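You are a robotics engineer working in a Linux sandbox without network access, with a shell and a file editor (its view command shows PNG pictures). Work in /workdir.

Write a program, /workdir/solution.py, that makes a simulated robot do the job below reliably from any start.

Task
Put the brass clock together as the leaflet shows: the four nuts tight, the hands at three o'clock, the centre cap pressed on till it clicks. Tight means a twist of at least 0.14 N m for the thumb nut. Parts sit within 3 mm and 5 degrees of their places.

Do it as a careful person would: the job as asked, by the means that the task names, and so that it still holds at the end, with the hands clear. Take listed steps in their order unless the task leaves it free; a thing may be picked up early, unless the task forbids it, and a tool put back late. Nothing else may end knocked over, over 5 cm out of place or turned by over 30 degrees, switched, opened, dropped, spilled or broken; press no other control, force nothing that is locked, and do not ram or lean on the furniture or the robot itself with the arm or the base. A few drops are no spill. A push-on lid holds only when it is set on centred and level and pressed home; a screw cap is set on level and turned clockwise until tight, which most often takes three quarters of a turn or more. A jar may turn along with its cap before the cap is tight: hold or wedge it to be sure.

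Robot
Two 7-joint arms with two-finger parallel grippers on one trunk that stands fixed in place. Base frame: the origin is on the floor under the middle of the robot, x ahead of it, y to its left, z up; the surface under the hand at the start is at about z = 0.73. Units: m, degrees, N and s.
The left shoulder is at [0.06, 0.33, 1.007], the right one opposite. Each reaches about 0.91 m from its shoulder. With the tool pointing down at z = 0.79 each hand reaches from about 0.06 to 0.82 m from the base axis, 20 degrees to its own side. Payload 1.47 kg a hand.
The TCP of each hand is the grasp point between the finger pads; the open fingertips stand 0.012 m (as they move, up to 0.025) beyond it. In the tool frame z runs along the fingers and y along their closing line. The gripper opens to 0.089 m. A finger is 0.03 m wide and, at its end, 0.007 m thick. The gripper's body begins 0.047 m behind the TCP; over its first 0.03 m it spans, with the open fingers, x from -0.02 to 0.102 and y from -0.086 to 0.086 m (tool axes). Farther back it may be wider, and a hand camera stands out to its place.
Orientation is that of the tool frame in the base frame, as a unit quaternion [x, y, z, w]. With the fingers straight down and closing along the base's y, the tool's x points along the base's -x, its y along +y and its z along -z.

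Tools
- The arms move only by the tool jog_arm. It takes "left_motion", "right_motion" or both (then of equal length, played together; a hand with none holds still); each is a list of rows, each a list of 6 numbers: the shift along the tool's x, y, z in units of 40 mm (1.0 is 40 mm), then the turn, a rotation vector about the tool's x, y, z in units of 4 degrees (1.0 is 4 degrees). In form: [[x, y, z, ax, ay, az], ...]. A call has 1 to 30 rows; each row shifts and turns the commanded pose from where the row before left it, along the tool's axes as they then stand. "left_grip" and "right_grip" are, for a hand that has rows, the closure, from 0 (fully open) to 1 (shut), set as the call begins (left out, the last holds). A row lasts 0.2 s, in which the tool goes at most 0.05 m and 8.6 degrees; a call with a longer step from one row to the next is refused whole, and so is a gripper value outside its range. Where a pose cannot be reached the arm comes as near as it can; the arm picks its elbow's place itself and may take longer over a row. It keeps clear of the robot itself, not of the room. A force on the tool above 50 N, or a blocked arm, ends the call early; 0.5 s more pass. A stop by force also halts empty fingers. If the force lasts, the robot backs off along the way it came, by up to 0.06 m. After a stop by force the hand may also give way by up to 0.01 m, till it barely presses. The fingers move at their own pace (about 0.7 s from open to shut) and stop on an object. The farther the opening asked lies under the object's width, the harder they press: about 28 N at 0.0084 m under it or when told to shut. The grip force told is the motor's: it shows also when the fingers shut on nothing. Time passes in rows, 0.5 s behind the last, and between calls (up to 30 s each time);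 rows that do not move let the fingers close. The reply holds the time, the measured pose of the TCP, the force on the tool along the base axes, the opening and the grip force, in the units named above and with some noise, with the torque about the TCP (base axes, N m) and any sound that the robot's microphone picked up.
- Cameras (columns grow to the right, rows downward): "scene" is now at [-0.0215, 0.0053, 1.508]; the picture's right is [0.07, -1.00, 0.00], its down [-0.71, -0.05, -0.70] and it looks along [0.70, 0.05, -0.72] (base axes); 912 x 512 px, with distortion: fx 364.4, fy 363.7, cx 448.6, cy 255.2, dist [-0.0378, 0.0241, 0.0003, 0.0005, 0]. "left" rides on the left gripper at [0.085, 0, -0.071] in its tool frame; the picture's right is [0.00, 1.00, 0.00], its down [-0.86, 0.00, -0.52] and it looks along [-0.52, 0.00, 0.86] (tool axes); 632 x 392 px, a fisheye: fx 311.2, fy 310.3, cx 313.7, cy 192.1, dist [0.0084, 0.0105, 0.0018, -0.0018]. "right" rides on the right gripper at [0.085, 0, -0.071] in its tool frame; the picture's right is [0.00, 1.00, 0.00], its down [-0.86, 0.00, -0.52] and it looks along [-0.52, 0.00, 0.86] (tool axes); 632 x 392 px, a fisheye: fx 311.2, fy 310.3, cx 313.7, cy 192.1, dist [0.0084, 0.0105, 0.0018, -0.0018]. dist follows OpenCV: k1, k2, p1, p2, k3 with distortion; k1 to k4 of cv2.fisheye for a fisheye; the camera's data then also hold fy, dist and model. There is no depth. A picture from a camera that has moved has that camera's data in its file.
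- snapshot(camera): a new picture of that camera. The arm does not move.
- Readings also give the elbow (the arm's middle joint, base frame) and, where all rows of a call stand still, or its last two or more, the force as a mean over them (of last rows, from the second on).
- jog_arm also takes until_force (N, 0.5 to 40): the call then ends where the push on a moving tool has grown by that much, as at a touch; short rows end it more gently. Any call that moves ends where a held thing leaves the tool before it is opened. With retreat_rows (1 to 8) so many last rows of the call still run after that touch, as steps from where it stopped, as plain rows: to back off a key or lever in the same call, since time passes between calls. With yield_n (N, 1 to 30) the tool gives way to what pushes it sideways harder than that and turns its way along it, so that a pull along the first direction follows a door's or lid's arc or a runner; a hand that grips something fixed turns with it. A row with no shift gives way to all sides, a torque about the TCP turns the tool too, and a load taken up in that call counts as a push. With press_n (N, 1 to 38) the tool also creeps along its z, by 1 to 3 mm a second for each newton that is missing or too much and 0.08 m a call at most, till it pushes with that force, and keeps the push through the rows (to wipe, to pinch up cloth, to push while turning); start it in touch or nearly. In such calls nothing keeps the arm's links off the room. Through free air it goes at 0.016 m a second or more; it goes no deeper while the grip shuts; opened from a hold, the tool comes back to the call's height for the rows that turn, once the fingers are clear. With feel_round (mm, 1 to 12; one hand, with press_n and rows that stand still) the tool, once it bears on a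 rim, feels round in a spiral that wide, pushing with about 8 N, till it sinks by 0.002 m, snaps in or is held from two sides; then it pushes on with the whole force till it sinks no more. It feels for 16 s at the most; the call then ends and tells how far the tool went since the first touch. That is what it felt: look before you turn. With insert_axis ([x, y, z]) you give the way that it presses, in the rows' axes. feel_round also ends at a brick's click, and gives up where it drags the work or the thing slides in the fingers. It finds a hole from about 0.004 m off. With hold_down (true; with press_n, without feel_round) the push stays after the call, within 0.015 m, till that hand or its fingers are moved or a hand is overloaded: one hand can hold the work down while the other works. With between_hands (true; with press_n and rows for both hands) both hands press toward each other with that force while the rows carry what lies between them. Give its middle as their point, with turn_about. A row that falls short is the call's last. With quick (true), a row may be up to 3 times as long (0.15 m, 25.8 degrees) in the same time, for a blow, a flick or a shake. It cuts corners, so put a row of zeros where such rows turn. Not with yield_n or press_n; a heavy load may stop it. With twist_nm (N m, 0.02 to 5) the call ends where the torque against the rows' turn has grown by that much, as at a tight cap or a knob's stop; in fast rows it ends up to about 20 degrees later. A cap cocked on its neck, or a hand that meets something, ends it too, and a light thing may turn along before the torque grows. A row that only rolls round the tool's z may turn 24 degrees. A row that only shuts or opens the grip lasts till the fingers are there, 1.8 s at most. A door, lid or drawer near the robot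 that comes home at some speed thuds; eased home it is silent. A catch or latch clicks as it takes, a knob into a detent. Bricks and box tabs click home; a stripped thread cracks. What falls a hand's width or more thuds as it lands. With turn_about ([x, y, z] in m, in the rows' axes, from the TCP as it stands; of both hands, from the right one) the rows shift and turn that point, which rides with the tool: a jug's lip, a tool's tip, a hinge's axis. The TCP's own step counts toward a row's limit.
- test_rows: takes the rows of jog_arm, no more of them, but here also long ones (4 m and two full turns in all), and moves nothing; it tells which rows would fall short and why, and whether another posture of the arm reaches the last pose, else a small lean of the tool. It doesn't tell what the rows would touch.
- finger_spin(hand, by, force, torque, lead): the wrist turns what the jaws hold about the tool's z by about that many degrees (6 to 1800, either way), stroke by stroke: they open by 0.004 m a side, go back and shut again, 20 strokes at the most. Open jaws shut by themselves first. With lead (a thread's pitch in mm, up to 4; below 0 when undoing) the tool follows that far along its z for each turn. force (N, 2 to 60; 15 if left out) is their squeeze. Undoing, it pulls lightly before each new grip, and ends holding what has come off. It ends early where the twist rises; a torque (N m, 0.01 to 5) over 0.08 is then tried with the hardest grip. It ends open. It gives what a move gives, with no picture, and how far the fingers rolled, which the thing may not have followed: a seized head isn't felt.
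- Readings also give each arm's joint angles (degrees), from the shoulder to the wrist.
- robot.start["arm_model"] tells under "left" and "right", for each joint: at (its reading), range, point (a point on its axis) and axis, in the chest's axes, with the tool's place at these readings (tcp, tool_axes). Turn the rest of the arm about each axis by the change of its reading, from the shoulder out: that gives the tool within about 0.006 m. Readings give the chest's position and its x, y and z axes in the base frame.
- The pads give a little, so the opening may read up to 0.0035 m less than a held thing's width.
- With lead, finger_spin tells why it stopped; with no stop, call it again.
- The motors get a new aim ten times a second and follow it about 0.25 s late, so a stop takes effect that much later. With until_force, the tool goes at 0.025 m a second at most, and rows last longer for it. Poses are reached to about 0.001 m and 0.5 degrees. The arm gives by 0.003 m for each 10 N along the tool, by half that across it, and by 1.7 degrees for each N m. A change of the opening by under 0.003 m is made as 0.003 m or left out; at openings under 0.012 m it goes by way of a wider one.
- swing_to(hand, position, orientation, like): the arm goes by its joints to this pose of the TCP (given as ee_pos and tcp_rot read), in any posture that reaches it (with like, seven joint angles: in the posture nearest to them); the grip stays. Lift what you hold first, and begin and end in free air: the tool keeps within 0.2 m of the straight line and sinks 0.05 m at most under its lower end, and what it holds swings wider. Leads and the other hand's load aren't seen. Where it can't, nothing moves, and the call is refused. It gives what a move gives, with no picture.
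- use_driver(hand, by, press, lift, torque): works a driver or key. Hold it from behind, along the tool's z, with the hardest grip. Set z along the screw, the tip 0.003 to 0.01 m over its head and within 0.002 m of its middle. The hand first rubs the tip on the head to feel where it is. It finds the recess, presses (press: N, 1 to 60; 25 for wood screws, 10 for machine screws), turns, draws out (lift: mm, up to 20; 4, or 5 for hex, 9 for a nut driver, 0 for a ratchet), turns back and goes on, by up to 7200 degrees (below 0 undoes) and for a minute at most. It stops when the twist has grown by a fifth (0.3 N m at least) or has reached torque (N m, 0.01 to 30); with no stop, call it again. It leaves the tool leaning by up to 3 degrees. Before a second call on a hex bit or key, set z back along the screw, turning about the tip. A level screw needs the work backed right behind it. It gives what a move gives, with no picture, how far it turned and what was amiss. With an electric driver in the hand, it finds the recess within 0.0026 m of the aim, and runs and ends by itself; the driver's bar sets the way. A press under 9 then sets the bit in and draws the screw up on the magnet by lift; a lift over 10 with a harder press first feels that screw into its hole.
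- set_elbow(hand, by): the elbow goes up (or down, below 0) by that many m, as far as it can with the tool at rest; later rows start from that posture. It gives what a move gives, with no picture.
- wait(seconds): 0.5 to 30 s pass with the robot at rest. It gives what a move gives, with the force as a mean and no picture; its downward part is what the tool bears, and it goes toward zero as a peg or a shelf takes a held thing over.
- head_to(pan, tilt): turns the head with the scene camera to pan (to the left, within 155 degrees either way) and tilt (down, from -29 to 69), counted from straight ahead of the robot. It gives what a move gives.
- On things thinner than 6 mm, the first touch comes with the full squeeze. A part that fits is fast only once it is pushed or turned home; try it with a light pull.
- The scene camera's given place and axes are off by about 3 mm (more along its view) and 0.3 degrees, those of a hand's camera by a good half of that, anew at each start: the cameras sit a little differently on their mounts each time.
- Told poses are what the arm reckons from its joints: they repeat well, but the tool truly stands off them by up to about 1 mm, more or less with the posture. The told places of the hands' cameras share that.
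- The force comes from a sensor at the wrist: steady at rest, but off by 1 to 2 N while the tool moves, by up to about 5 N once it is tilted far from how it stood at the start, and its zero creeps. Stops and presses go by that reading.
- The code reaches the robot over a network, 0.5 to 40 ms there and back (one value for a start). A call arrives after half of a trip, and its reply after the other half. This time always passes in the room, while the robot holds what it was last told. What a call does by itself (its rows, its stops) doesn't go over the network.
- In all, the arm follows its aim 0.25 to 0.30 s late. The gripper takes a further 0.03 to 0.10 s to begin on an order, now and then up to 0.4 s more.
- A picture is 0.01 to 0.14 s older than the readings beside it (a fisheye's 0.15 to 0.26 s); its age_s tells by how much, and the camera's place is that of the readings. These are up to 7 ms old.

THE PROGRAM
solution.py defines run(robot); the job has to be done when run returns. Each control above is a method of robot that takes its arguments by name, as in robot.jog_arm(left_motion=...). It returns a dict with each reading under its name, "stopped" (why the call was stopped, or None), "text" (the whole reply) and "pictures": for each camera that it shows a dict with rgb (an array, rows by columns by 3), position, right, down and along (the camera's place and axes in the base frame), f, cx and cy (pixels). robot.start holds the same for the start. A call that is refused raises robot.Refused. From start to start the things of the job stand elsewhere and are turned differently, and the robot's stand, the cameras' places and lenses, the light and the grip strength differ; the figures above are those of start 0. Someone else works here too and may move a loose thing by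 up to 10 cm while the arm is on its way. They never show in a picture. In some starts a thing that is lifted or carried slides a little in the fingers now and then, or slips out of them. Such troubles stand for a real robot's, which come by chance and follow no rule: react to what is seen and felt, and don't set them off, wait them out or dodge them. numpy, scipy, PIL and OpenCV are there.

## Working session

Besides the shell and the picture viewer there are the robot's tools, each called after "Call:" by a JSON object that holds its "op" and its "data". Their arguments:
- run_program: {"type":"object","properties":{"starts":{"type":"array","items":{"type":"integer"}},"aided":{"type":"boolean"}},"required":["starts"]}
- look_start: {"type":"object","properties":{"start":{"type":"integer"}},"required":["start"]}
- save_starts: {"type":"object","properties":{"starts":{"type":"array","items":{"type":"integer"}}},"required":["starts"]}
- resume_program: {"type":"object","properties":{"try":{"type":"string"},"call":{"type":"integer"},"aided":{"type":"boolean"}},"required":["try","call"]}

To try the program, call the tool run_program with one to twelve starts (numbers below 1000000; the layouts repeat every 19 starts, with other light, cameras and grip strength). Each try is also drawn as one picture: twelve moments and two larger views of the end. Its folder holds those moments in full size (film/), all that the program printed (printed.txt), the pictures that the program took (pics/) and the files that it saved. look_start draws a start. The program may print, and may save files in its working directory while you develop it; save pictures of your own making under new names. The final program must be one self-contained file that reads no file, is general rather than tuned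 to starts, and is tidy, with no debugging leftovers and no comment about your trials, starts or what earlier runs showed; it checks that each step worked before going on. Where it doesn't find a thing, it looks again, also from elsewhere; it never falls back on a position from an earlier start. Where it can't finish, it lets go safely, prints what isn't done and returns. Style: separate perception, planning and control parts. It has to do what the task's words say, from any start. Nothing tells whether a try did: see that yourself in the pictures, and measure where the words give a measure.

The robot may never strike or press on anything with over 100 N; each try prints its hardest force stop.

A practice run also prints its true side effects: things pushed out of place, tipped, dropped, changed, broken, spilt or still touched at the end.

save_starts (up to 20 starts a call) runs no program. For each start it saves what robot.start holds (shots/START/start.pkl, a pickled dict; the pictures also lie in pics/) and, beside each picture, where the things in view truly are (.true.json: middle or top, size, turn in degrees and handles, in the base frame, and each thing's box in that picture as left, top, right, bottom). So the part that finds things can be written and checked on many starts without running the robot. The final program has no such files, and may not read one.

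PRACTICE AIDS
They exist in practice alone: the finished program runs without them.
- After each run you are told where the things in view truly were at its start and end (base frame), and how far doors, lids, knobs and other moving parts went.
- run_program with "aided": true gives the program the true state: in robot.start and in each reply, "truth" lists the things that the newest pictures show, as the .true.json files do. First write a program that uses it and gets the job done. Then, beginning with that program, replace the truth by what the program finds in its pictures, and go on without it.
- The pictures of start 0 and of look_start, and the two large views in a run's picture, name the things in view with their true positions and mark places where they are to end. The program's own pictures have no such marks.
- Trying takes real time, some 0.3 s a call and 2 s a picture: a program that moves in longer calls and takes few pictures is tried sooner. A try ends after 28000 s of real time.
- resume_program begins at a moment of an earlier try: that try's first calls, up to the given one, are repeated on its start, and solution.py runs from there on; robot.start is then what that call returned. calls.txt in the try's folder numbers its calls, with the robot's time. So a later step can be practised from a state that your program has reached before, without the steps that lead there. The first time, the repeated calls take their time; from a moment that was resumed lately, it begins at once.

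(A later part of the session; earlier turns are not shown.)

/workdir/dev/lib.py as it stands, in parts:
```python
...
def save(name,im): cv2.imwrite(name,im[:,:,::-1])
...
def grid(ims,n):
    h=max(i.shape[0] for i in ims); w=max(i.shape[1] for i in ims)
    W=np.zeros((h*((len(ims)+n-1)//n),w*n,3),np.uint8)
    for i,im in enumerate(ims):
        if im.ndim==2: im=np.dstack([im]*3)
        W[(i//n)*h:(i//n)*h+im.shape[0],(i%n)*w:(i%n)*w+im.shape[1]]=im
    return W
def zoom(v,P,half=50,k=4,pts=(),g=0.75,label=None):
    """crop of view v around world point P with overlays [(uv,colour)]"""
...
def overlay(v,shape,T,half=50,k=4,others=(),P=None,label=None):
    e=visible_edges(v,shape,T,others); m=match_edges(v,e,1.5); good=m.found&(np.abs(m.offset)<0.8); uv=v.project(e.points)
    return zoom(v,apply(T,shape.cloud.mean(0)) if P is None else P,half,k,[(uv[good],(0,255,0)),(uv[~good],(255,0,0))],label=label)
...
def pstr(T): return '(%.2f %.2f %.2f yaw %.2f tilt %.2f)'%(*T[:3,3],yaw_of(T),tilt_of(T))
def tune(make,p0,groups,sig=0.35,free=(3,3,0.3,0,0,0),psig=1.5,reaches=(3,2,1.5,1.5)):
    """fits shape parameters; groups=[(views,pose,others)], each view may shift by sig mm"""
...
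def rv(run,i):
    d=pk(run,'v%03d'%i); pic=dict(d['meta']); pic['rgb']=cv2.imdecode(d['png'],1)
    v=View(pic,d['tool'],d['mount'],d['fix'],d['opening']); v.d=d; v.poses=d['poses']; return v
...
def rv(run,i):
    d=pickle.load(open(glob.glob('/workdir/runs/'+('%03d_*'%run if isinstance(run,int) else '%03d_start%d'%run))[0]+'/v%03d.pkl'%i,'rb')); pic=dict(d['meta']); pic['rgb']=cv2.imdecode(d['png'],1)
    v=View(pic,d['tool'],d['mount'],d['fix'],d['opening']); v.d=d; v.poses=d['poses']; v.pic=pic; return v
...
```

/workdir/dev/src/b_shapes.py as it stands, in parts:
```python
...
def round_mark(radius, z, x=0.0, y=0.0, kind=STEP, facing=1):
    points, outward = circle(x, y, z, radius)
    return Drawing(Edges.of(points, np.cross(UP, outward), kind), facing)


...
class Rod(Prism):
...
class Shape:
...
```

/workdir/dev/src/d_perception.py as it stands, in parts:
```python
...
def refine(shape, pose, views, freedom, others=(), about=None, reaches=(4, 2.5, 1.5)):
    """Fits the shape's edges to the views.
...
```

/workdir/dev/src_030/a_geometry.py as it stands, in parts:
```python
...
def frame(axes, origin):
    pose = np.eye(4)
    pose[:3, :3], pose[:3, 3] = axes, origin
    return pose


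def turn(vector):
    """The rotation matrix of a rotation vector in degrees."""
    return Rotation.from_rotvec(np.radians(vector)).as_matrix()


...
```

Call:
{"op": "run_program", "data": {"starts": [3,8], "aided": true}}

```text
start 3: the program ran to its end; ended at 3401 s after 1466 calls; force stops 0; side effects: none; picture: runs/031_start3/film.png
truly, at the start (base frame, m): clock back plate middle [0.757, 0.065, 0.783], turned -99.0 degrees; spring barrel middle [0.711, 0.409, 0.767], turned -93.0 degrees; escape wheel middle [0.613, 0.324, 0.767], turned -93.0 degrees; clock anchor middle [0.618, 0.411, 0.767], turned -93.0 degrees; large clock wheel middle [0.706, 0.314, 0.767], turned -93.0 degrees; medium clock wheel middle [0.701, 0.229, 0.767], turned -93.0 degrees; hour wheel middle [0.609, 0.245, 0.752], turned -93.0 degrees; clock pillar middle [0.632, -0.123, 0.767], turned -93.0 degrees; clock pillar middle [0.63, -0.168, 0.767], turned -93.0 degrees; clock pillar middle [0.627, -0.213, 0.767], turned -93.0 degrees; clock pillar middle [0.625, -0.258, 0.767], turned -93.0 degrees; hour hand middle [0.602, -0.306, 0.748], turned -93.0 degrees; minute hand middle [0.606, -0.347, 0.748], turned -93.0 degrees; clock front plate middle [0.756, -0.14, 0.752], turned -91.0 degrees; clock dial middle [0.801, -0.341, 0.739], turned -109.0 degrees; thumb nut middle [0.574, -0.12, 0.75], turned -93.0 degrees
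truly, at the end (base frame, m): clock back plate middle [0.615, 0.019, 0.783], turned -91.0 degrees; spring barrel middle [0.711, 0.409, 0.767], turned -93.0 degrees; escape wheel middle [0.613, 0.324, 0.767], turned -93.0 degrees; clock anchor middle [0.618, 0.411, 0.767], turned -93.0 degrees; large clock wheel middle [0.706, 0.314, 0.767], turned -93.0 degrees; medium clock wheel middle [0.701, 0.229, 0.767], turned -93.0 degrees; hour wheel middle [0.662, 0.227, 0.752], turned -58.0 degrees; clock pillar middle [0.632, -0.123, 0.767], turned -93.0 degrees; clock pillar middle [0.63, -0.168, 0.767], turned -93.0 degrees; clock pillar middle [0.627, -0.213, 0.767], turned -93.0 degrees; clock pillar middle [0.624, -0.258, 0.767], turned -93.0 degrees; hour hand middle [0.595, -0.291, 0.748], turned -90.0 degrees; minute hand middle [0.608, -0.337, 0.748], turned -100.0 degrees; clock front plate middle [0.756, -0.14, 0.752], turned -91.0 degrees; clock dial middle [0.787, -0.34, 0.739], turned -101.0 degrees; thumb nut middle [0.679, 0.141, 0.736], turned -171.0 degrees
Setback: dropped for the test
Setback: the cap is not where it was
Setback: dropped for the test
Setback: dropped for the test
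Setback: the hour hand is not where it was
Setback: the hour hand is not where it was
Setback: the hour hand is not where it was
Setback: the hour hand is not where it was
Setback: the hour hand is not where it was
Setback: the hour hand is not where it was
Setback: the hour hand is not where it was
Setback: dropped for the test
Setback: the fingers met something on their way down
Setback: dropped for the test
Setback: the minute hand is not where it was
Setback: the minute hand is not where it was
Setback: the minute hand is not where it was
Setback: the minute hand is not where it was
Setback: the minute hand is not where it was
Setback: the minute hand is not where it was
Setback: the minute hand is not where it was
Setback: dropped for the test
Setback: the nut 1 is not where it was
Setback: the nut 1 is not where it was
Setback: the nut 1 is not where it was
Setback: the nut 1 is not where it was
Setback: the nut 1 is not where it was
Setback: the nut 1 is not where it was
Setback: the nut 1 is not where it was
Setback: dropped for the test
The clock is together.

start 8: the program ran to its end; ended at 3331 s after 1407 calls; force stops 0; side effects: none; picture: runs/031_start8/film.png
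truly, at the start (base frame, m): clock back plate middle [0.742, 0.081, 0.783], turned -86.0 degrees; spring barrel middle [0.718, 0.425, 0.767], turned -88.0 degrees; escape wheel middle [0.628, 0.332, 0.767], turned -88.0 degrees; clock anchor middle [0.626, 0.419, 0.767], turned -88.0 degrees; large clock wheel middle [0.721, 0.33, 0.767], turned -88.0 degrees; medium clock wheel middle [0.724, 0.245, 0.767], turned -88.0 degrees; hour wheel middle [0.63, 0.252, 0.752], turned -88.0 degrees; clock pillar middle [0.655, -0.088, 0.767], turned -89.0 degrees; clock pillar middle [0.656, -0.133, 0.767], turned -89.0 degrees; clock pillar middle [0.657, -0.178, 0.767], turned -89.0 degrees; clock pillar middle [0.657, -0.223, 0.767], turned -89.0 degrees; hour hand middle [0.638, -0.273, 0.748], turned -89.0 degrees; minute hand middle [0.645, -0.314, 0.748], turned -89.0 degrees; clock front plate middle [0.8, -0.137, 0.752], turned -87.0 degrees; clock dial middle [0.764, -0.301, 0.739], turned -101.0 degrees; thumb nut middle [0.597, -0.089, 0.75], turned -89.0 degrees
truly, at the end (base frame, m): clock back plate middle [0.616, 0.027, 0.783], turned -87.0 degrees; spring barrel middle [0.718, 0.425, 0.767], turned -88.0 degrees; escape wheel middle [0.628, 0.332, 0.767], turned -88.0 degrees; clock anchor middle [0.626, 0.419, 0.767], turned -88.0 degrees; large clock wheel middle [0.721, 0.33, 0.767], turned -88.0 degrees; medium clock wheel middle [0.724, 0.245, 0.767], turned -88.0 degrees; hour wheel middle [0.642, 0.237, 0.752], turned -90.0 degrees; clock pillar middle [0.655, -0.088, 0.767], turned -89.0 degrees; clock pillar middle [0.65, -0.381, 0.753], turned -113.0 degrees; clock pillar middle [0.7, -0.381, 0.753], turned -113.0 degrees; clock pillar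 middle [0.657, -0.223, 0.767], turned -89.0 degrees; hour hand middle [0.636, -0.257, 0.748], turned -91.0 degrees; minute hand middle [0.649, -0.282, 0.748], turned -88.0 degrees; clock front plate middle [0.8, -0.137, 0.752], turned -87.0 degrees; clock dial middle [0.752, -0.292, 0.739], turned -110.0 degrees; thumb nut middle [0.585, -0.091, 0.75], turned -70.0 degrees
Setback: dropped for the test
Setback: the cap is not where it was
Setback: the cap is not where it was
Setback: the cap is not where it was
Setback: the cap is not where it was
Setback: the cap is not where it was
Setback: the cap is not where it was
Setback: the cap is not where it was
Setback: dropped for the test
Setback: dropped for the test
Setback: the hour hand is not where it was
Setback: the hour hand is not where it was
Setback: the hour hand is not where it was
Setback: the hour hand is not where it was
Setback: the hour hand is not where it was
Setback: the hour hand is not where it was
Setback: the hour hand is not where it was
Setback: dropped for the test
Setback: dropped for the test
Setback: the minute hand is not where it was
Setback: the minute hand is not where it was
Setback: the minute hand is not where it was
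Setback: the minute hand is not where it was
Setback: the minute hand is not where it was
Setback: the minute hand is not where it was
Setback: the minute hand is not where it was
Setback: what the left hand held has slipped out
Setback: dropped for the test
Setback: dropped for the test
The clock is together.
```

```bash
cd /workdir; cp -r dev/src dev/src_031; for s in 3 8; do echo "== $s"; grep -E "DROP|found|RECOV|GAVE|holes|numerals|set down|CRASH" runs/031_start$s/notes.txt | sed -E 's/\.[0-9]+//g; s/  +/ /g' | awk '{k=$3$4$5$6$7$8; if(k!=p) print; p=k}' | cut -c1-130 | head -48; done
```

```text
== 3
c40 v7 set down [0 1 0] [-0 0 0] lean 0 (570 140 730 yaw 15)
c58 v9 set down [0 -0 0] [-0 0 -7] lean 12 (608 20 746 yaw 0)
c91 v15 DROP cap [5 -11 72] [([613, 324, 767], -93, 0)]
c137 v26 holes 0 0
c137 v26 found cap (595 178 736 yaw -111 tilt 86)
c163 v28 set down [-0 -0 0] [0 0 0] lean 65 (627 150 733 yaw -0 tilt 26)
c207 v38 holes None -0
c207 v38 found cap (625 149 730 yaw 20)
c218 v40 RECOVERED cap (625 147 730 yaw 20) [([613, 324, 767], -93, 0)]
c241 v43 DROP dial [-6 -1 86] [([787, -340, 739], -101, 0)]
c281 v54 numerals 0
c281 v54 found dial (786 -339 730 yaw -11)
c292 v56 RECOVERED dial (786 -340 730 yaw -11) [([787, -340, 739], -102, 0)]
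c313 v59 DROP hour hand [-7 6 70] [([595, -291, 748], -90, 0)]
c357 v70 found hour hand (580 -290 744 yaw -1)
c597 v130 GAVE UP
c619 v133 DROP nut 4 [9 12 75] [([606, -347, 748], -93, 0), ([574, -120, 750], -93, 0)]
c667 v144 found nut 4 (590 -222 744 yaw -100)
c690 v147 RECOVERED nut 4 (590 -222 744 yaw -100) [([606, -347, 748], -93, 0), ([574, -120, 750], -93, 0)]
c711 v150 DROP minute hand [5 13 92] [([608, -337, 748], -100, 0)]
c755 v161 found minute hand (586 -332 744 yaw -10)
c832 v181 found minute hand (587 -332 744 yaw -10)
c988 v221 found minute hand (1045 -200 736 yaw 131 tilt 90)
c988 v221 GAVE UP
c1010 v224 DROP nut 1 [20 23 87] [([608, -337, 748], -100, 0), ([594, -98, 838], -93, 3)]
c1052 v235 found nut 1 (597 -66 730 yaw -19 tilt 20)
c1133 v255 found nut 1 (596 -67 729 yaw -20 tilt 10)
c1150 v257 set down [0 1 1] [0 0 -0] lean 13 (580 130 730 yaw 90)
c1194 v267 found nut 1 (576 127 730 yaw 59 tilt 20)
c1211 v269 set down [0 -0 2] [-0 -0 1] lean 26 (550 150 730 yaw 60)
c1257 v279 found nut 1 (552 148 729 yaw 159 tilt 13)
c1272 v281 set down [0 1 2] [0 -0 0] lean 4 (680 150 730 yaw 135)
c1312 v291 found nut 1 (679 148 729 yaw 159 tilt 14)
c1327 v293 set down [0 0 2] [0 -0 -0] lean 0 (730 150 730 yaw -180)
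c1367 v303 found nut 1 (729 150 729 yaw -121 tilt 13)
c1382 v305 set down [0 0 2] [1 -0 -0] lean 4 (680 140 730 yaw -135)
c1386 v305 GAVE UP
c1408 v308 DROP hour wheel [10 -8 59] [([662, 228, 752], -57, 0)]
c1448 v319 found hour wheel (661 226 744 yaw 120)
c1459 v321 RECOVERED hour wheel (661 226 744 yaw 120) [([662, 227, 752], -58, 0)]
== 8
c40 v7 set down [-0 -0 0] [0 0 0] lean -0 (570 150 730 yaw -15)
c58 v9 set down [-0 -0 8] [-0 1 -1] lean 6 (608 28 746 yaw 0)
c92 v15 DROP cap [15 -9 86] [([628, 332, 767], -88, 0)]
c136 v26 holes None -0
c136 v26 found cap (542 100 730 yaw -20)
c176 v36 holes None -0
c176 v36 found cap (542 100 730 yaw -40)
c254 v56 holes -0 -0
c254 v56 found cap (670 -149 740 yaw -1 tilt 89)
c269 v58 set down [0 -0 -0] [0 -0 0] lean 0 (650 -380 730 yaw -13)
c330 v70 holes None 0
c330 v70 found cap (740 -161 735 yaw 3 tilt 76)
c412 v90 holes None -0
c412 v90 found cap (542 101 730 yaw -40)
c412 v90 GAVE UP
c434 v93 DROP dial [2 0 59] [([752, -292, 739], -110, 0)]
c478 v104 numerals 0
c478 v104 found dial (752 -292 730 yaw -19)
c489 v106 RECOVERED dial (752 -292 730 yaw -20) [([752, -292, 739], -110, 0)]
c510 v109 DROP hour hand [-4 19 64] [([636, -257, 748], -91, 0)]
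c558 v120 found hour hand (621 -256 744 yaw -1)
c801 v181 GAVE UP
c823 v184 DROP nut 4 [6 7 87] [([645, -314, 748], -89, 0), ([597, -89, 750], -89, 0)]
c871 v195 found nut 4 (591 -254 744 yaw -179)
c882 v197 RECOVERED nut 4 (591 -253 744 yaw -179) [([645, -314, 748], -89, 0), ([597, -89, 750], -89, 0)]
c903 v200 DROP minute hand [8 32 87] [([649, -282, 748], -88, 0)]
c943 v211 found minute hand (627 -283 744 yaw 2)
c987 v221 found minute hand (627 -282 744 yaw 2)
c1027 v231 found minute hand (627 -283 744 yaw 2)
c1187 v271 GAVE UP
c1245 v284 found nut 1 (597 -89 744 yaw 140)
c1265 v287 DROP nut 1 [-9 -0 69] [([649, -282, 748], -88, 0), ([585, -92, 750], -70, 0)]
c1311 v298 found nut 1 (585 -91 744 yaw 99)
c1324 v300 RECOVERED nut 1 (585 -91 744 yaw 99) [([649, -282, 748], -88, 0), ([585, -91, 751], -70, 1)]
c1345 v303 DROP hour wheel [9 -16 54] [([642, 237, 752], -90, 0)]
c1389 v314 found hour wheel (641 236 744 yaw -119)
c1400 v316 RECOVERED hour wheel (641 236 744 yaw -119) [([642, 237, 752], -90, 0)]
```

```bash
cd /workdir && sed -n '/DROP hour hand/,+14p' runs/031_start3/notes.txt | cut -c1-190; sed -n '/DROP cap/,+12p' runs/031_start8/notes.txt | cut -c1-190; sed -n '/DROP nut 1/,+7p' runs/031_start3/notes.txt | cut -c1-190; cat > /tmp/t2.py <<'EOF'
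exec(open('/workdir/dev/lib.py').read())
rows=[]
for run,name,i0,P in (((31,3),'hour hand',67,(590,-290,746)),((31,8),'cap',23,(542,100,735)),((31,3),'nut 1',232,(597,-66,736)),((31,3),'nut 1',264,(576,127,736))):
    for i in range(i0,i0+5):
        v=rv(run,i); rows.append(zoom(v,P,40,3,label='%s %d'%(name,i)))
save('/tmp/a.png',grid(rows,5))
EOF
python /tmp/t2.py
```

```text
c313 v59 DROP hour hand [-7.33 6.27 70.18] [([595.0, -291.0, 748.0], -90.0, 0)]
c313 v59 SETBACK dropped for the test
c315 v59 LOST hour hand (583.61 -297.69 815.12 yaw -3.71 tilt 9.9)
c335 v64 find hour hand (658.63 -247.67 730.00 yaw 171.99) s0.39 n83 (586.55 -304.56 744.00 yaw 0.00) s0.00 n0 (580.08 -291.03 744.00 yaw -0.62) s0.90 n79 was (586.55 -304.56 744.00 yaw -3.2
c344 v66   SWUNG right [-4.90 -6.70 0.90 118.40 0.20 68.20 -4.00] (500.00 -360.30 1002.30 yaw 0.00 tilt 180.0)
c345 v66   SWUNG right [42.50 -40.00 -38.30 152.40 -48.00 32.10 34.90] (478.00 -298.50 1001.40 yaw -175.72 tilt 145.0)
c348 v67   examined hour hand (580.31 -290.61 743.41 yaw -0.86 tilt 1.2) s0.96 n265 middle [580.27 -290.68 747.16] heading -117
c357 v70   examined hour hand (580.35 -290.65 743.49 yaw -1.22 tilt 2.4) s0.92 n270 middle [580.23 -290.74 747.23] heading -142
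c357 v70   found hour hand (580.35 -290.65 744.00 yaw -1.22)
c357 v70 SETBACK the hour hand is not where it was
c375 v74 find hour hand (656.65 -244.99 730.00 yaw -179.41) s0.45 n83 (586.55 -304.56 744.00 yaw 0.00) s0.00 n0 (534.09 -360.99 744.00 yaw -8.58) s0.30 n81 was (580.35 -290.65 744.00 yaw -1.
c384 v76   SWUNG right [-3.80 -6.70 -0.30 118.50 0.30 68.10 -4.10] (500.30 -360.10 1002.10 yaw 0.00 tilt 180.0)
c385 v76   SWUNG right [41.60 -38.70 -39.00 151.50 -47.10 31.30 33.90] (484.70 -309.40 1001.50 yaw -177.23 tilt 145.0)
c388 v77   examined hour hand (580.48 -290.73 743.30 yaw -0.66 tilt 1.4) s0.95 n265 middle [580.38 -290.73 747.05] heading 175
c397 v80   examined hour hand (580.37 -290.62 743.62 yaw -0.86 tilt 2.1) s0.89 n276 middle [580.28 -290.73 747.36] heading -128
c92 v15 DROP cap [15.66 -9.34 86.09] [([628.0, 332.0, 767.0], -88.0, 0)]
c92 v15 SETBACK dropped for the test
c93 v15 LOST cap (579.42 134.94 816.77 yaw -14.85 tilt 15.5)
c114 v20 find cap (542.29 100.68 730.00 yaw 0.00) s0.78 n50 (594.91 210.16 744.00 yaw 0.00) s0.50 n50 (579.42 134.94 744.00 yaw 0.00) s0.00 n0 was (579.42 134.94 730.00 yaw -14.85)
c123 v23   examined cap (542.56 100.99 730.14 yaw -60.30 tilt 2.2) s0.94 n103 middle [542.34 100.86 736.64] heading -149
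c126 v23   SWUNG left [-1.00 -6.70 -2.70 118.60 -0.40 68.00 -3.70] (499.90 359.80 1002.00 yaw 0.00 tilt 180.0)
c127 v23   SWUNG left [-22.10 19.40 56.40 95.90 -16.60 73.80 -58.00] (542.20 93.90 1002.00 yaw 0.00 tilt 180.0)
c136 v26   examined cap (542.71 100.18 730.11 yaw -20.01 tilt 2.9) s0.94 n100 middle [542.52 100.44 736.60] heading 127
c136 v26   holes None -0.14
c136 v26   found cap (542.71 100.18 730.00 yaw -20.01)
c136 v26 SETBACK the cap is not where it was
c154 v30 find cap (542.36 101.11 730.00 yaw 0.00) s0.84 n50 (594.67 209.82 744.00 yaw 0.00) s0.44 n50 (579.42 134.94 744.00 yaw 0.00) s0.00 n0 was (542.71 100.18 730.00 yaw -20.01)
c163 v33   examined cap (542.77 100.66 730.09 yaw -40.02 tilt 1.8) s0.96 n116 middle [542.59 100.74 736.59] heading 154
c1010 v224 DROP nut 1 [20.31 23.72 87.49] [([608.0, -337.0, 748.0], -100.0, 0), ([594.0, -98.0, 838.0], -93.0, 3)]
c1010 v224 SETBACK dropped for the test
c1011 v224 LOST nut 1 (593.83 -98.43 831.33 yaw -3.18 tilt 2.3)
c1030 v229 find nut 1 (593.63 -68.95 730.00 yaw -0.00) s0.62 n74 (593.83 -98.43 744.00 yaw 0.00) s0.00 n0 (638.90 -110.48 744.00 yaw -0.00) s0.38 n74 was (593.83 -98.43 730.00 yaw -3.18)
c1033 v229   SWUNG right [-4.70 -6.50 0.70 118.40 0.10 68.40 -4.20] (499.90 -360.10 1001.30 yaw 0.00 tilt 180.0)
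c1034 v229   SWUNG right [46.90 26.90 -28.80 78.50 12.60 77.70 62.00] (598.90 -73.40 1002.50 yaw 0.00 tilt 180.0)
c1043 v232   examined nut 1 (595.79 -72.12 729.41 yaw 99.56 tilt 24.5) s0.73 n221 middle [595.63 -69.49 735.19] heading 93
c1052 v235   examined nut 1 (597.99 -66.39 729.06 yaw -19.77 tilt 20.5) s0.73 n235 middle [596.17 -67.67 735.01] heading -145
```

View /tmp/a.png

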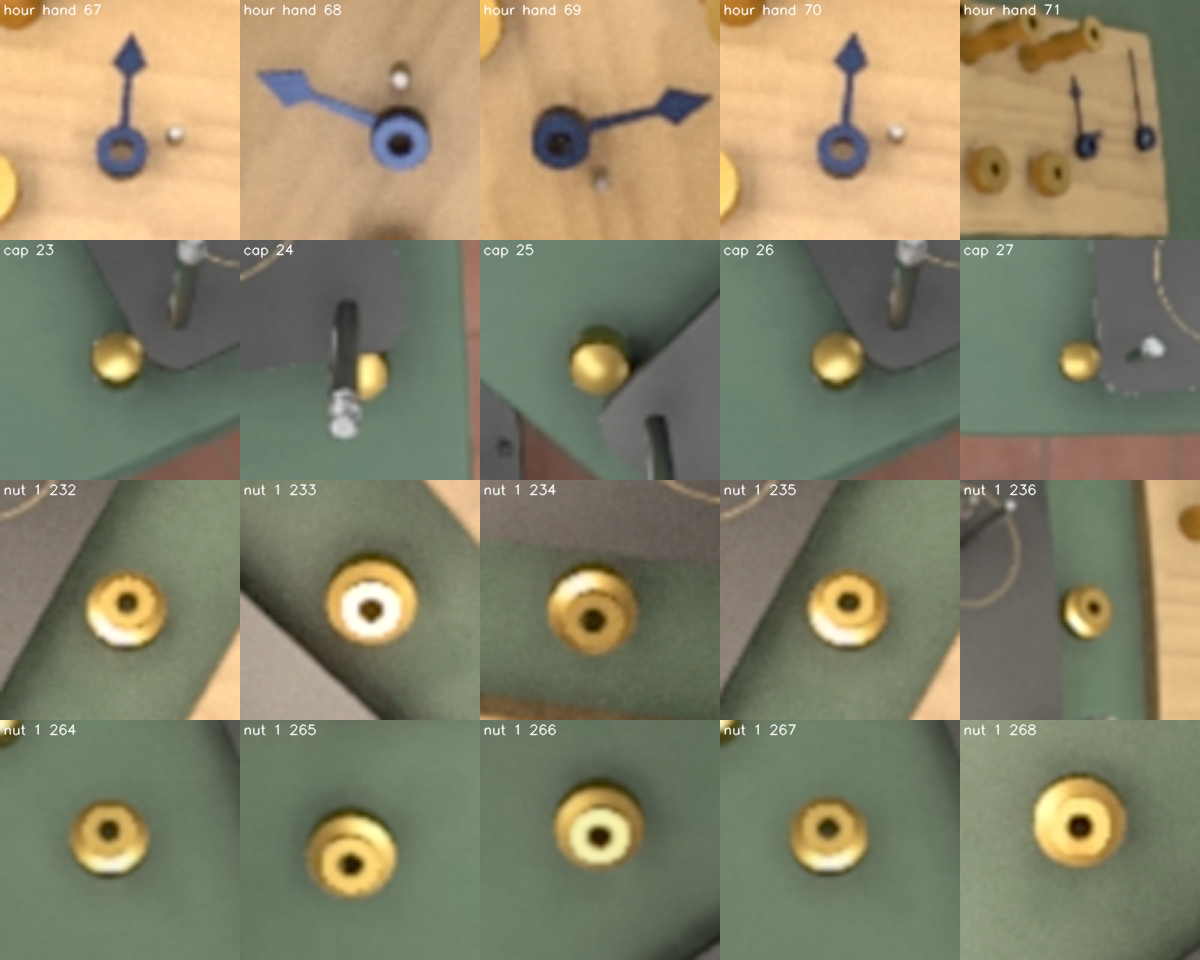

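```bash
cd /workdir && cat > /tmp/t3.py <<'EOF'
exec(open('/workdir/dev/lib.py').read())
def make(hub,z1,z2,R,hole):
    return Shape(Rod(hub,0,z1,show='foot top'),Rod(R,z2,12.7,show='top foot'),round_mark(3.1,12.7),round_mark(hole,0,facing=-1))
groups=[]
for i0,P in ((233,(596,-68)),(265,(576,127)),(277,(552,148)),(289,(679,148)),(301,(729,150))):
    vs=[rv((31,3),i) for i in range(i0,i0+3)]
    sh=make(6.6,3.5,6,10.3,2.6); best=None
    for dx in (-4,-2,0,2,4):
        for dy in (-4,-2,0,2,4):
            T=frame(turn([180,0,0]),[P[0]+dx,P[1]+dy,742.7]); f=refine(sh,T,vs,[3,3,0.5,0,0,0])
            if best is None or f.support>best.support: best=f
    groups.append((vs,best.pose)); print(pstr(best.pose),best.support)
for p0 in (dict(hub=6.6,z1=3.5,z2=6,R=10.3,hole=2.6),dict(hub=6.3,z1=2,z2=4.5,R=10.3,hole=2.6)):
    p,sh,poses=tune(make,p0,groups,sig=0.3,free=(2,2,0.2,0,0,0))
ims=[overlay(v,sh,poses[3*g+k],24,5) for g,G in enumerate(groups[:2]) for k,v in enumerate(G[0])]
ims+=[zoom(rv((31,3),i),(576,127,736),24,5) for i in (265,266,267,268,269)]+[zoom(rv((31,3),270),(550,150,736),24,5)]
save('/tmp/a.png',grid(ims,6))
EOF
python /tmp/t3.py; grep -h examined runs/031_*/notes.txt | awk '{for(i=1;i<=NF;i++) if($i ~ /^s[01]\./) s=$i; print $4,$5,s}' | sed -E 's/ \([0-9.-]+//' | sort | awk '{k=$1; if($2 ~ /hand|wheel/) k=$1$2; a[k]=a[k]" "substr($NF,4)} END{for(k in a) print k,a[k]}'
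```

```text
(595.50 -68.36 743.02 yaw -90.00 tilt 180.00) 0.7751479289940828
(578.64 130.11 743.11 yaw 90.00 tilt 180.00) 0.8214285714285714
(551.44 150.41 743.04 yaw 90.00 tilt 180.00) 0.8005952380952381
(677.61 150.34 743.00 yaw 90.00 tilt 180.00) 0.7685459940652819
(727.40 150.05 743.08 yaw -90.00 tilt 180.00) 0.8053097345132744
hub=7.04(0.03) z1=0.72(0.30) z2=5.14(0.14) R=10.41(0.03) hole=2.86(0.04) | support 0.86
hub=7.04(0.03) z1=0.19(0.24) z2=4.71(0.14) R=10.52(0.03) hole=2.87(0.04) | support 0.87
hourhand  30 39 39 39 40 47 47 65 67 74 78 82 85 89 89 89 89 89 89 90 91 92 92 92 95 95 95 96
dial  96 97 98 99
cap  47 49 55 59 60 63 64 78 87 88 92 94 94 95 95 96 97 00
nut  71 72 73 73 73 74 75 75 77 77 77 78 78 79 86 87 89 89 72 77 87 94
minutehand  51 56 58 59 69 73 73 76 82 89 90 91 93 93 93 94 94 94 95 95 95 95 95 95 95 96 96 96
hourwheel  84 85 91 95
```

View /tmp/a.png

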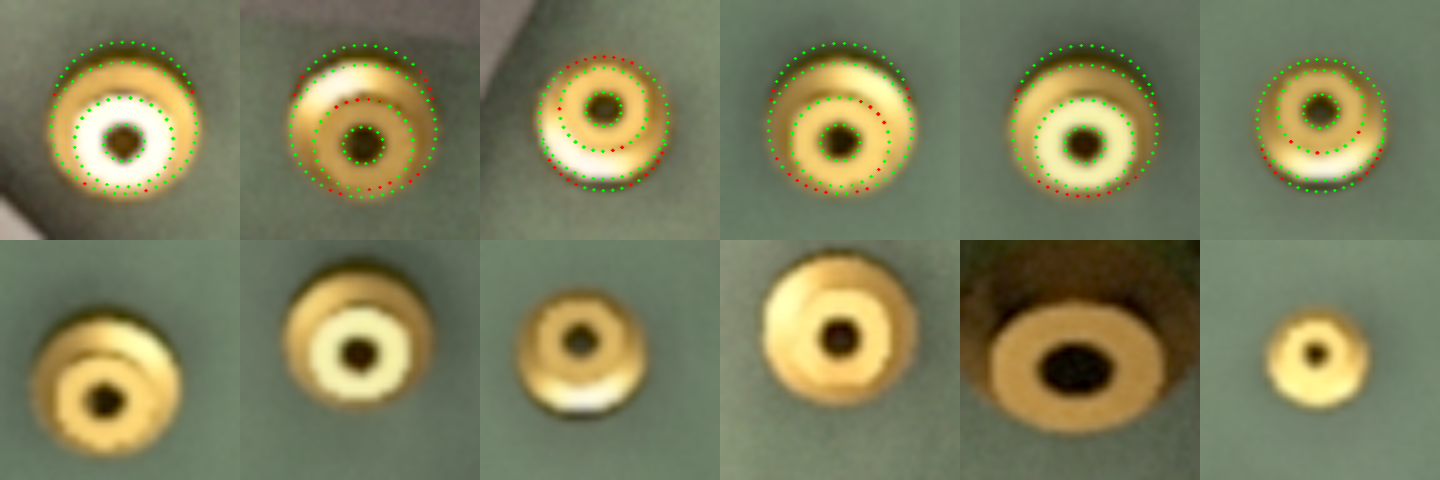

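```bash
cd /workdir && ls dev dev/src && wc -l dev/src/*.py && cat dev/src/a_geometry.py dev/src/b_shapes.py
```

```text
dev:
base.py
build.py
cal19.pkl
cal9.pkl
cal9b.pkl
devaid.py
drops.pkl
e1.py
e2.py
e3.py
e4.py
e5.py
e6.py
ed.py
final_030.py
fp9.pkl
geo.py
kin.py
leaf.py
lib.py
lint.py
meas.py
src
src_016
src_019
src_020
src_021
src_022
src_023
src_025
src_028
src_029
src_030
src_031
v.py
x1.py
x2.py
x3.py
x4.py
x_drop.py
x_drop2.py
x_drop3.py

dev/src:
a_geometry.py
b_shapes.py
c_kit.py
d_perception.py
e_planning.py
f_control.py
g_job.py
   145 dev/src/a_geometry.py
   199 dev/src/b_shapes.py
   282 dev/src/c_kit.py
   478 dev/src/d_perception.py
   329 dev/src/e_planning.py
   301 dev/src/f_control.py
   598 dev/src/g_job.py
  2332 total
"""Assembles the brass skeleton clock.

Lengths are in mm and angles in degrees, save where the robot is spoken to.
A pose is a 4 x 4 matrix.  The file has these parts: geometry, models of the
kit and the gripper, perception, planning, control, and the job itself.
"""
import re
from collections import Counter
from contextlib import suppress
from copy import copy
from dataclasses import dataclass, field, replace
from functools import cached_property, partial
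from itertools import islice, product

import cv2
import numpy as np
from scipy import fft
from scipy.ndimage import minimum_filter
from scipy.optimize import least_squares
from scipy.spatial import cKDTree
from scipy.spatial.transform import Rotation


# =============================================================================
# Geometry
# =============================================================================

UP = np.array([0.0, 0.0, 1.0])


def frame(axes, origin):
    pose = np.eye(4)
    pose[:3, :3], pose[:3, 3] = axes, origin
    return pose


def turn(vector):
    """The rotation matrix of a rotation vector in degrees."""
    return Rotation.from_rotvec(np.radians(vector)).as_matrix()


def turn_vector(axes):
    return np.degrees(Rotation.from_matrix(axes[:3, :3]).as_rotvec())


def upright(x, y, z, yaw=0.0):
    return frame(turn([0, 0, yaw]), [x, y, z])


def shifted(pose, by):
    return frame(pose[:3, :3], pose[:3, 3] + by)


def at_height(pose, z):
    return shifted(pose, UP * (z - pose[2, 3]))


def nudged(pose, step, about):
    """The pose after a shift and turn (six numbers) in the frame `about`."""
    return about @ frame(turn(step[3:]), step[:3]) @ inverse(about) @ pose


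def squared_up(pose):
    """The pose without the skew that rounding leaves in its axes."""
    return frame(Rotation.from_matrix(pose[:3, :3]).as_matrix(), pose[:3, 3])


def inverse(pose):
    return frame(pose[:3, :3].T, -pose[:3, :3].T @ pose[:3, 3])


def apply(pose, points):
    return np.asarray(points, float) @ pose[:3, :3].T + pose[:3, 3]


def yaw_of(pose):
    return float(np.degrees(np.arctan2(pose[1, 0] - pose[0, 1], pose[0, 0] + pose[1, 1])))


def tilt_of(pose):
    return float(np.degrees(np.arccos(np.clip(pose[2, 2], -1, 1))))


def heading(angle):
    return np.array([np.cos(np.radians(angle)), np.sin(np.radians(angle)), 0.0])


def bearing(vector):
    return float(np.degrees(np.arctan2(vector[1], vector[0])))


def wrap(angle):
    return (angle + 180.0) % 360.0 - 180.0


def norm(vectors):
    return np.linalg.norm(vectors, axis=-1)


def gap(a, b):
    """The level distance between two poses."""
    return float(norm(a[:2, 3] - b[:2, 3]))


# Flat figures, as functions that give the signed distance from their outline.

def disc(x, y, radius):
    return lambda p: np.hypot(p[..., 0] - x, p[..., 1] - y) - radius


def ring(inner, outer):
    return lambda p: np.abs(np.hypot(p[..., 0], p[..., 1]) - (inner + outer) / 2) - (outer - inner) / 2


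def oblong(x, y, half_x, half_y, corner=0.0):
    def distance(p):
        q = np.abs(p[..., :2] - [x, y]) - [half_x - corner, half_y - corner]
        return norm(np.maximum(q, 0)) + np.minimum(q.max(-1), 0) - corner
    return distance


def bar(start, end, width):
    start, span = np.array(start, float), np.subtract(end, start)

    def distance(p):
        q = p[..., :2] - start
        return norm(q - np.clip(q @ span / (span @ span), 0, 1)[..., None] * span) - width / 2
    return distance


def kite(x, back, front, half_width):
    def distance(p):
        return np.max([(side * (p[..., 0] - x) * half_width + (np.abs(p[..., 1]) - half_width) * length)
                       / np.hypot(length, half_width) for side, length in ((-1, back), (1, front))], axis=0)
    return distance


def union(*figures):
    return lambda p: np.min([figure(p) for figure in figures], axis=0)


def cut(figure, *holes):
    return lambda p: np.maximum(figure(p), -union(*holes)(p))


# =============================================================================
# Shapes: solids whose edges are looked for in pictures and kept clear of
# =============================================================================

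STEP, GOLD_LINE, DARK_LINE = 0, 1, -1


@dataclass
class Edges:
    """Points on a shape's edges, the edges' directions, and their kinds."""
    points: np.ndarray
    along: np.ndarray
    kind: np.ndarray

    @staticmethod
    def of(points, along, kind=STEP):
        return Edges(points, np.broadcast_to(along, points.shape), np.full(len(points), kind))

    @staticmethod
    def joined(pieces):
        pieces = list(pieces) + [Edges.of(np.zeros((0, 3)), UP)]
        return Edges(*(np.concatenate([getattr(piece, name) for piece in pieces])
                       for name in ("points", "along", "kind")))

    def only(self, keep):
        return Edges(self.points[keep], self.along[keep], self.kind[keep])

    def placed(self, pose):
        return Edges(apply(pose, self.points), self.along @ pose[:3, :3].T, self.kind)


def circle(x, y, z, radius):
    """Points on a level circle, and the outward directions there."""
    count = int(np.clip(4 * radius, 14, 72))
    angles = np.arange(count) * 2 * np.pi / count
    outward = np.c_[np.cos(angles), np.sin(angles), np.zeros(count)]
    return [x, y, z] + radius * outward, outward


def sight_line(points, eye, low, high):
    """Where the lines from the points to the eye enter and leave a layer, and which cross it."""
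    span = eye - points
    rise = np.where(np.abs(span[:, 2]) < 1e-6, 1e-6, span[:, 2])
    shares = np.sort(np.clip(np.c_[low - points[:, 2], high - points[:, 2]] / rise[:, None], 0, 1))
    enter, leave = (points + shares[:, [i]] * span for i in (0, 1))
    return enter, leave, np.abs(leave[:, 2] - enter[:, 2]) > 0.3


class Drawing:
    """Lines on a face that looks up, or down where `facing` is -1."""

    def __init__(self, lines, facing=1):
        self.lines, self.facing, self.cloud = lines, facing, np.zeros((0, 3))

    def edges(self, eye):
        return self.lines.only(self.facing * (eye[2] - self.lines.points[:, 2]) > 0)

    def hides(self, points, eye, margin):
        return np.zeros(len(points), bool)


def round_mark(radius, z, x=0.0, y=0.0, kind=STEP, facing=1):
    points, outward = circle(x, y, z, radius)
    return Drawing(Edges.of(points, np.cross(UP, outward), kind), facing)


def stroke(start, end, count):
    span = np.subtract(end, start)
    return Edges.of(start + (np.arange(count)[:, None] + 0.5) / count * span, span / norm(span), DARK_LINE)


class Prism:
    """An upright solid.  `show` names its edges that pictures show well."""

    def __init__(self, rim, outward, low, high, show):
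        self.rim, self.outward, self.low, self.high, self.show = rim, outward, low, high, show

    def edges(self, eye):
        facing = np.sum((eye - self.rim) * self.outward, axis=1) > 0
        pieces = []
        for name, z, open_to_eye in (("top", self.high, eye[2] > self.high), ("foot", self.low, eye[2] < self.low)):
            line = Edges.of(self.rim + z * UP, np.cross(UP, self.outward))
            if name in self.show:
                pieces.append(line.only(facing | open_to_eye))
            elif "outline" in self.show:
                pieces.append(line.only(facing != open_to_eye))
        return Edges.joined(pieces)


class Rod(Prism):
    def __init__(self, radius, low, high, x=0.0, y=0.0, show="top sides"):
        super().__init__(*circle(x, y, 0.0, radius), low, high, show)
        self.radius, self.centre = radius, np.array([x, y, 0.0])
        wall = self.rim[::2] if radius > 3.5 else self.rim[::4]
        lid = [self.centre + (wall - self.centre) * share for share in np.arange(0, 1, 4 / radius)]
        self.cloud = np.concatenate([wall + z * UP for z in np.linspace(low, high, int((high - low) / 5) + 2)]
                                    + [layer + high * UP for layer in lid])

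    def edges(self, eye):
        pieces = [super().edges(eye)]
        away = norm((eye - self.centre)[:2])
        if "sides" in self.show and away > 3 * self.radius:
            heights = np.arange(self.low + 1.5, self.high - 1.0, 2.0)[:, None] * UP
            for side in (-1, 1):
                outward = heading(bearing(eye - self.centre) + side * np.degrees(np.arccos(self.radius / away)))
                pieces.append(Edges.of(self.centre + self.radius * outward + heights, -side * UP))
        return Edges.joined(pieces)

    def hides(self, points, eye, margin):
        enter, leave, crosses = sight_line(points, eye, self.low, self.high)
        start, span = (enter - self.centre)[:, :2], (leave - enter)[:, :2]
        share = np.clip(-np.sum(start * span, 1) / np.maximum(np.sum(span * span, 1), 1e-9), 0, 1)
        return crosses & (norm(start + share[:, None] * span) < self.radius + margin)


class Slab(Prism):
    """A flat figure with a thickness; `size` bounds the figure."""

    def __init__(self, figure, size, low, high, show="outline", spacing=3.0):
        self.figure = figure
        ticks = np.arange(-size, size, 0.25)
        inside = figure(np.stack(np.meshgrid(ticks, ticks), -1)) < 0
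        chains = cv2.findContours(inside.astype(np.uint8), cv2.RETR_LIST, cv2.CHAIN_APPROX_NONE)[0]
        rim = np.concatenate([ticks[chain[::int(np.clip(len(chain) / 12, 1, spacing / 0.28)), 0]] for chain in chains])
        for _ in range(2):
            slope = np.stack([figure(rim + step) - figure(rim - step) for step in 0.4 * np.eye(2)], 1) / 0.8
            outward = slope / np.maximum(norm(slope), 1e-6)[:, None]
            rim = rim - figure(rim)[:, None] * outward
        smooth = norm(slope) > 0.97
        super().__init__(np.pad(rim[smooth], ((0, 0), (0, 1))), np.pad(outward[smooth], ((0, 0), (0, 1))),
                         low, high, show)
        face = np.stack(np.meshgrid(ticks[::20], ticks[::20], [0.0]), -1).reshape(-1, 3)
        self.cloud = np.concatenate([self.rim + low * UP, self.rim + high * UP, face[figure(face) < 0] + high * UP])

    def hides(self, points, eye, margin):
        enter, leave, crosses = sight_line(points, eye, self.low, self.high)
        hidden = np.zeros(len(points), bool)
        if crosses.any():
            probes = enter[crosses] + np.linspace(0, 1, 5)[:, None, None] * (leave - enter)[crosses]
            hidden[crosses] = self.figure(probes).min(0) < margin
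        return hidden


class Shape:
    def __init__(self, *solids):
        self.solids = solids
        self.cloud = np.concatenate([solid.cloud for solid in solids])
        self.radius, self.top = norm(self.cloud[:, :2]).max(), self.cloud[:, 2].max()

    def middle(self, pose):
        return apply(pose, [0, 0, self.top / 2])

    def resting(self, axes):
        """The pose with those axes in which the shape lies on the level z = 0, its middle over the origin."""
        return frame(axes, -np.r_[axes[:2, 2] * self.top / 2, (self.cloud @ axes[2]).min()])

    def turned_over(self, pose):
        """The pose after half a turn about x that leaves the shape's widest solid where it was."""
        widest = max(self.solids, key=lambda solid: norm(solid.cloud[:, :2]).max(initial=0))
        return pose @ frame(turn([180, 0, 0]), (widest.low + widest.high) * UP)

    def stable_tilts(self):
        """The axes with which the shape comes to rest on a level top."""
        axes = np.array([[turn([0, tilt, 0]) @ turn(twist * UP) for twist in range(0, 360, 4)]
                         for tilt in range(15, 160, 3)])
        heights = -(axes[..., 2, :] @ (self.cloud - self.middle(np.eye(4))).T).min(-1)
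        return [np.eye(3), turn([0, 180, 0]), *axes[heights == minimum_filter(heights, 5, mode=("nearest", "wrap"))]]

    @cached_property
    def lying(self):
        """The shape with the edges that show once it has fallen over."""
        solids = [copy(solid) for solid in self.solids
                  if not (isinstance(solid, Drawing) and DARK_LINE in solid.lines.kind)]
        for rod in (solid for solid in solids if isinstance(solid, Rod)):
            rod.show = (rod.show.replace("outline", "") + " foot" if rod.low == 0 else rod.show) + " sides"
        return Shape(*solids)

    def edges(self, eye):
        """The edges that an eye sees; both are in the shape's own frame."""
        edges = Edges.joined(solid.edges(eye) for solid in self.solids)
        return edges.only(~self.hides(edges.points, eye, -0.2))

    def hides(self, points, eye, margin):
        return np.any([solid.hides(points, eye, margin) for solid in self.solids], axis=0)


class Placed:
    """A shape at a pose, as a solid of a larger shape."""

    def __init__(self, shape, pose):
        self.shape, self.pose, self.cloud = shape, pose, apply(pose, shape.cloud)

    def edges(self, eye):
        return self.shape.edges(apply(inverse(self.pose), eye)).placed(self.pose)

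    def hides(self, points, eye, margin):
        return self.shape.hides(apply(inverse(self.pose), points), apply(inverse(self.pose), eye), margin)
```

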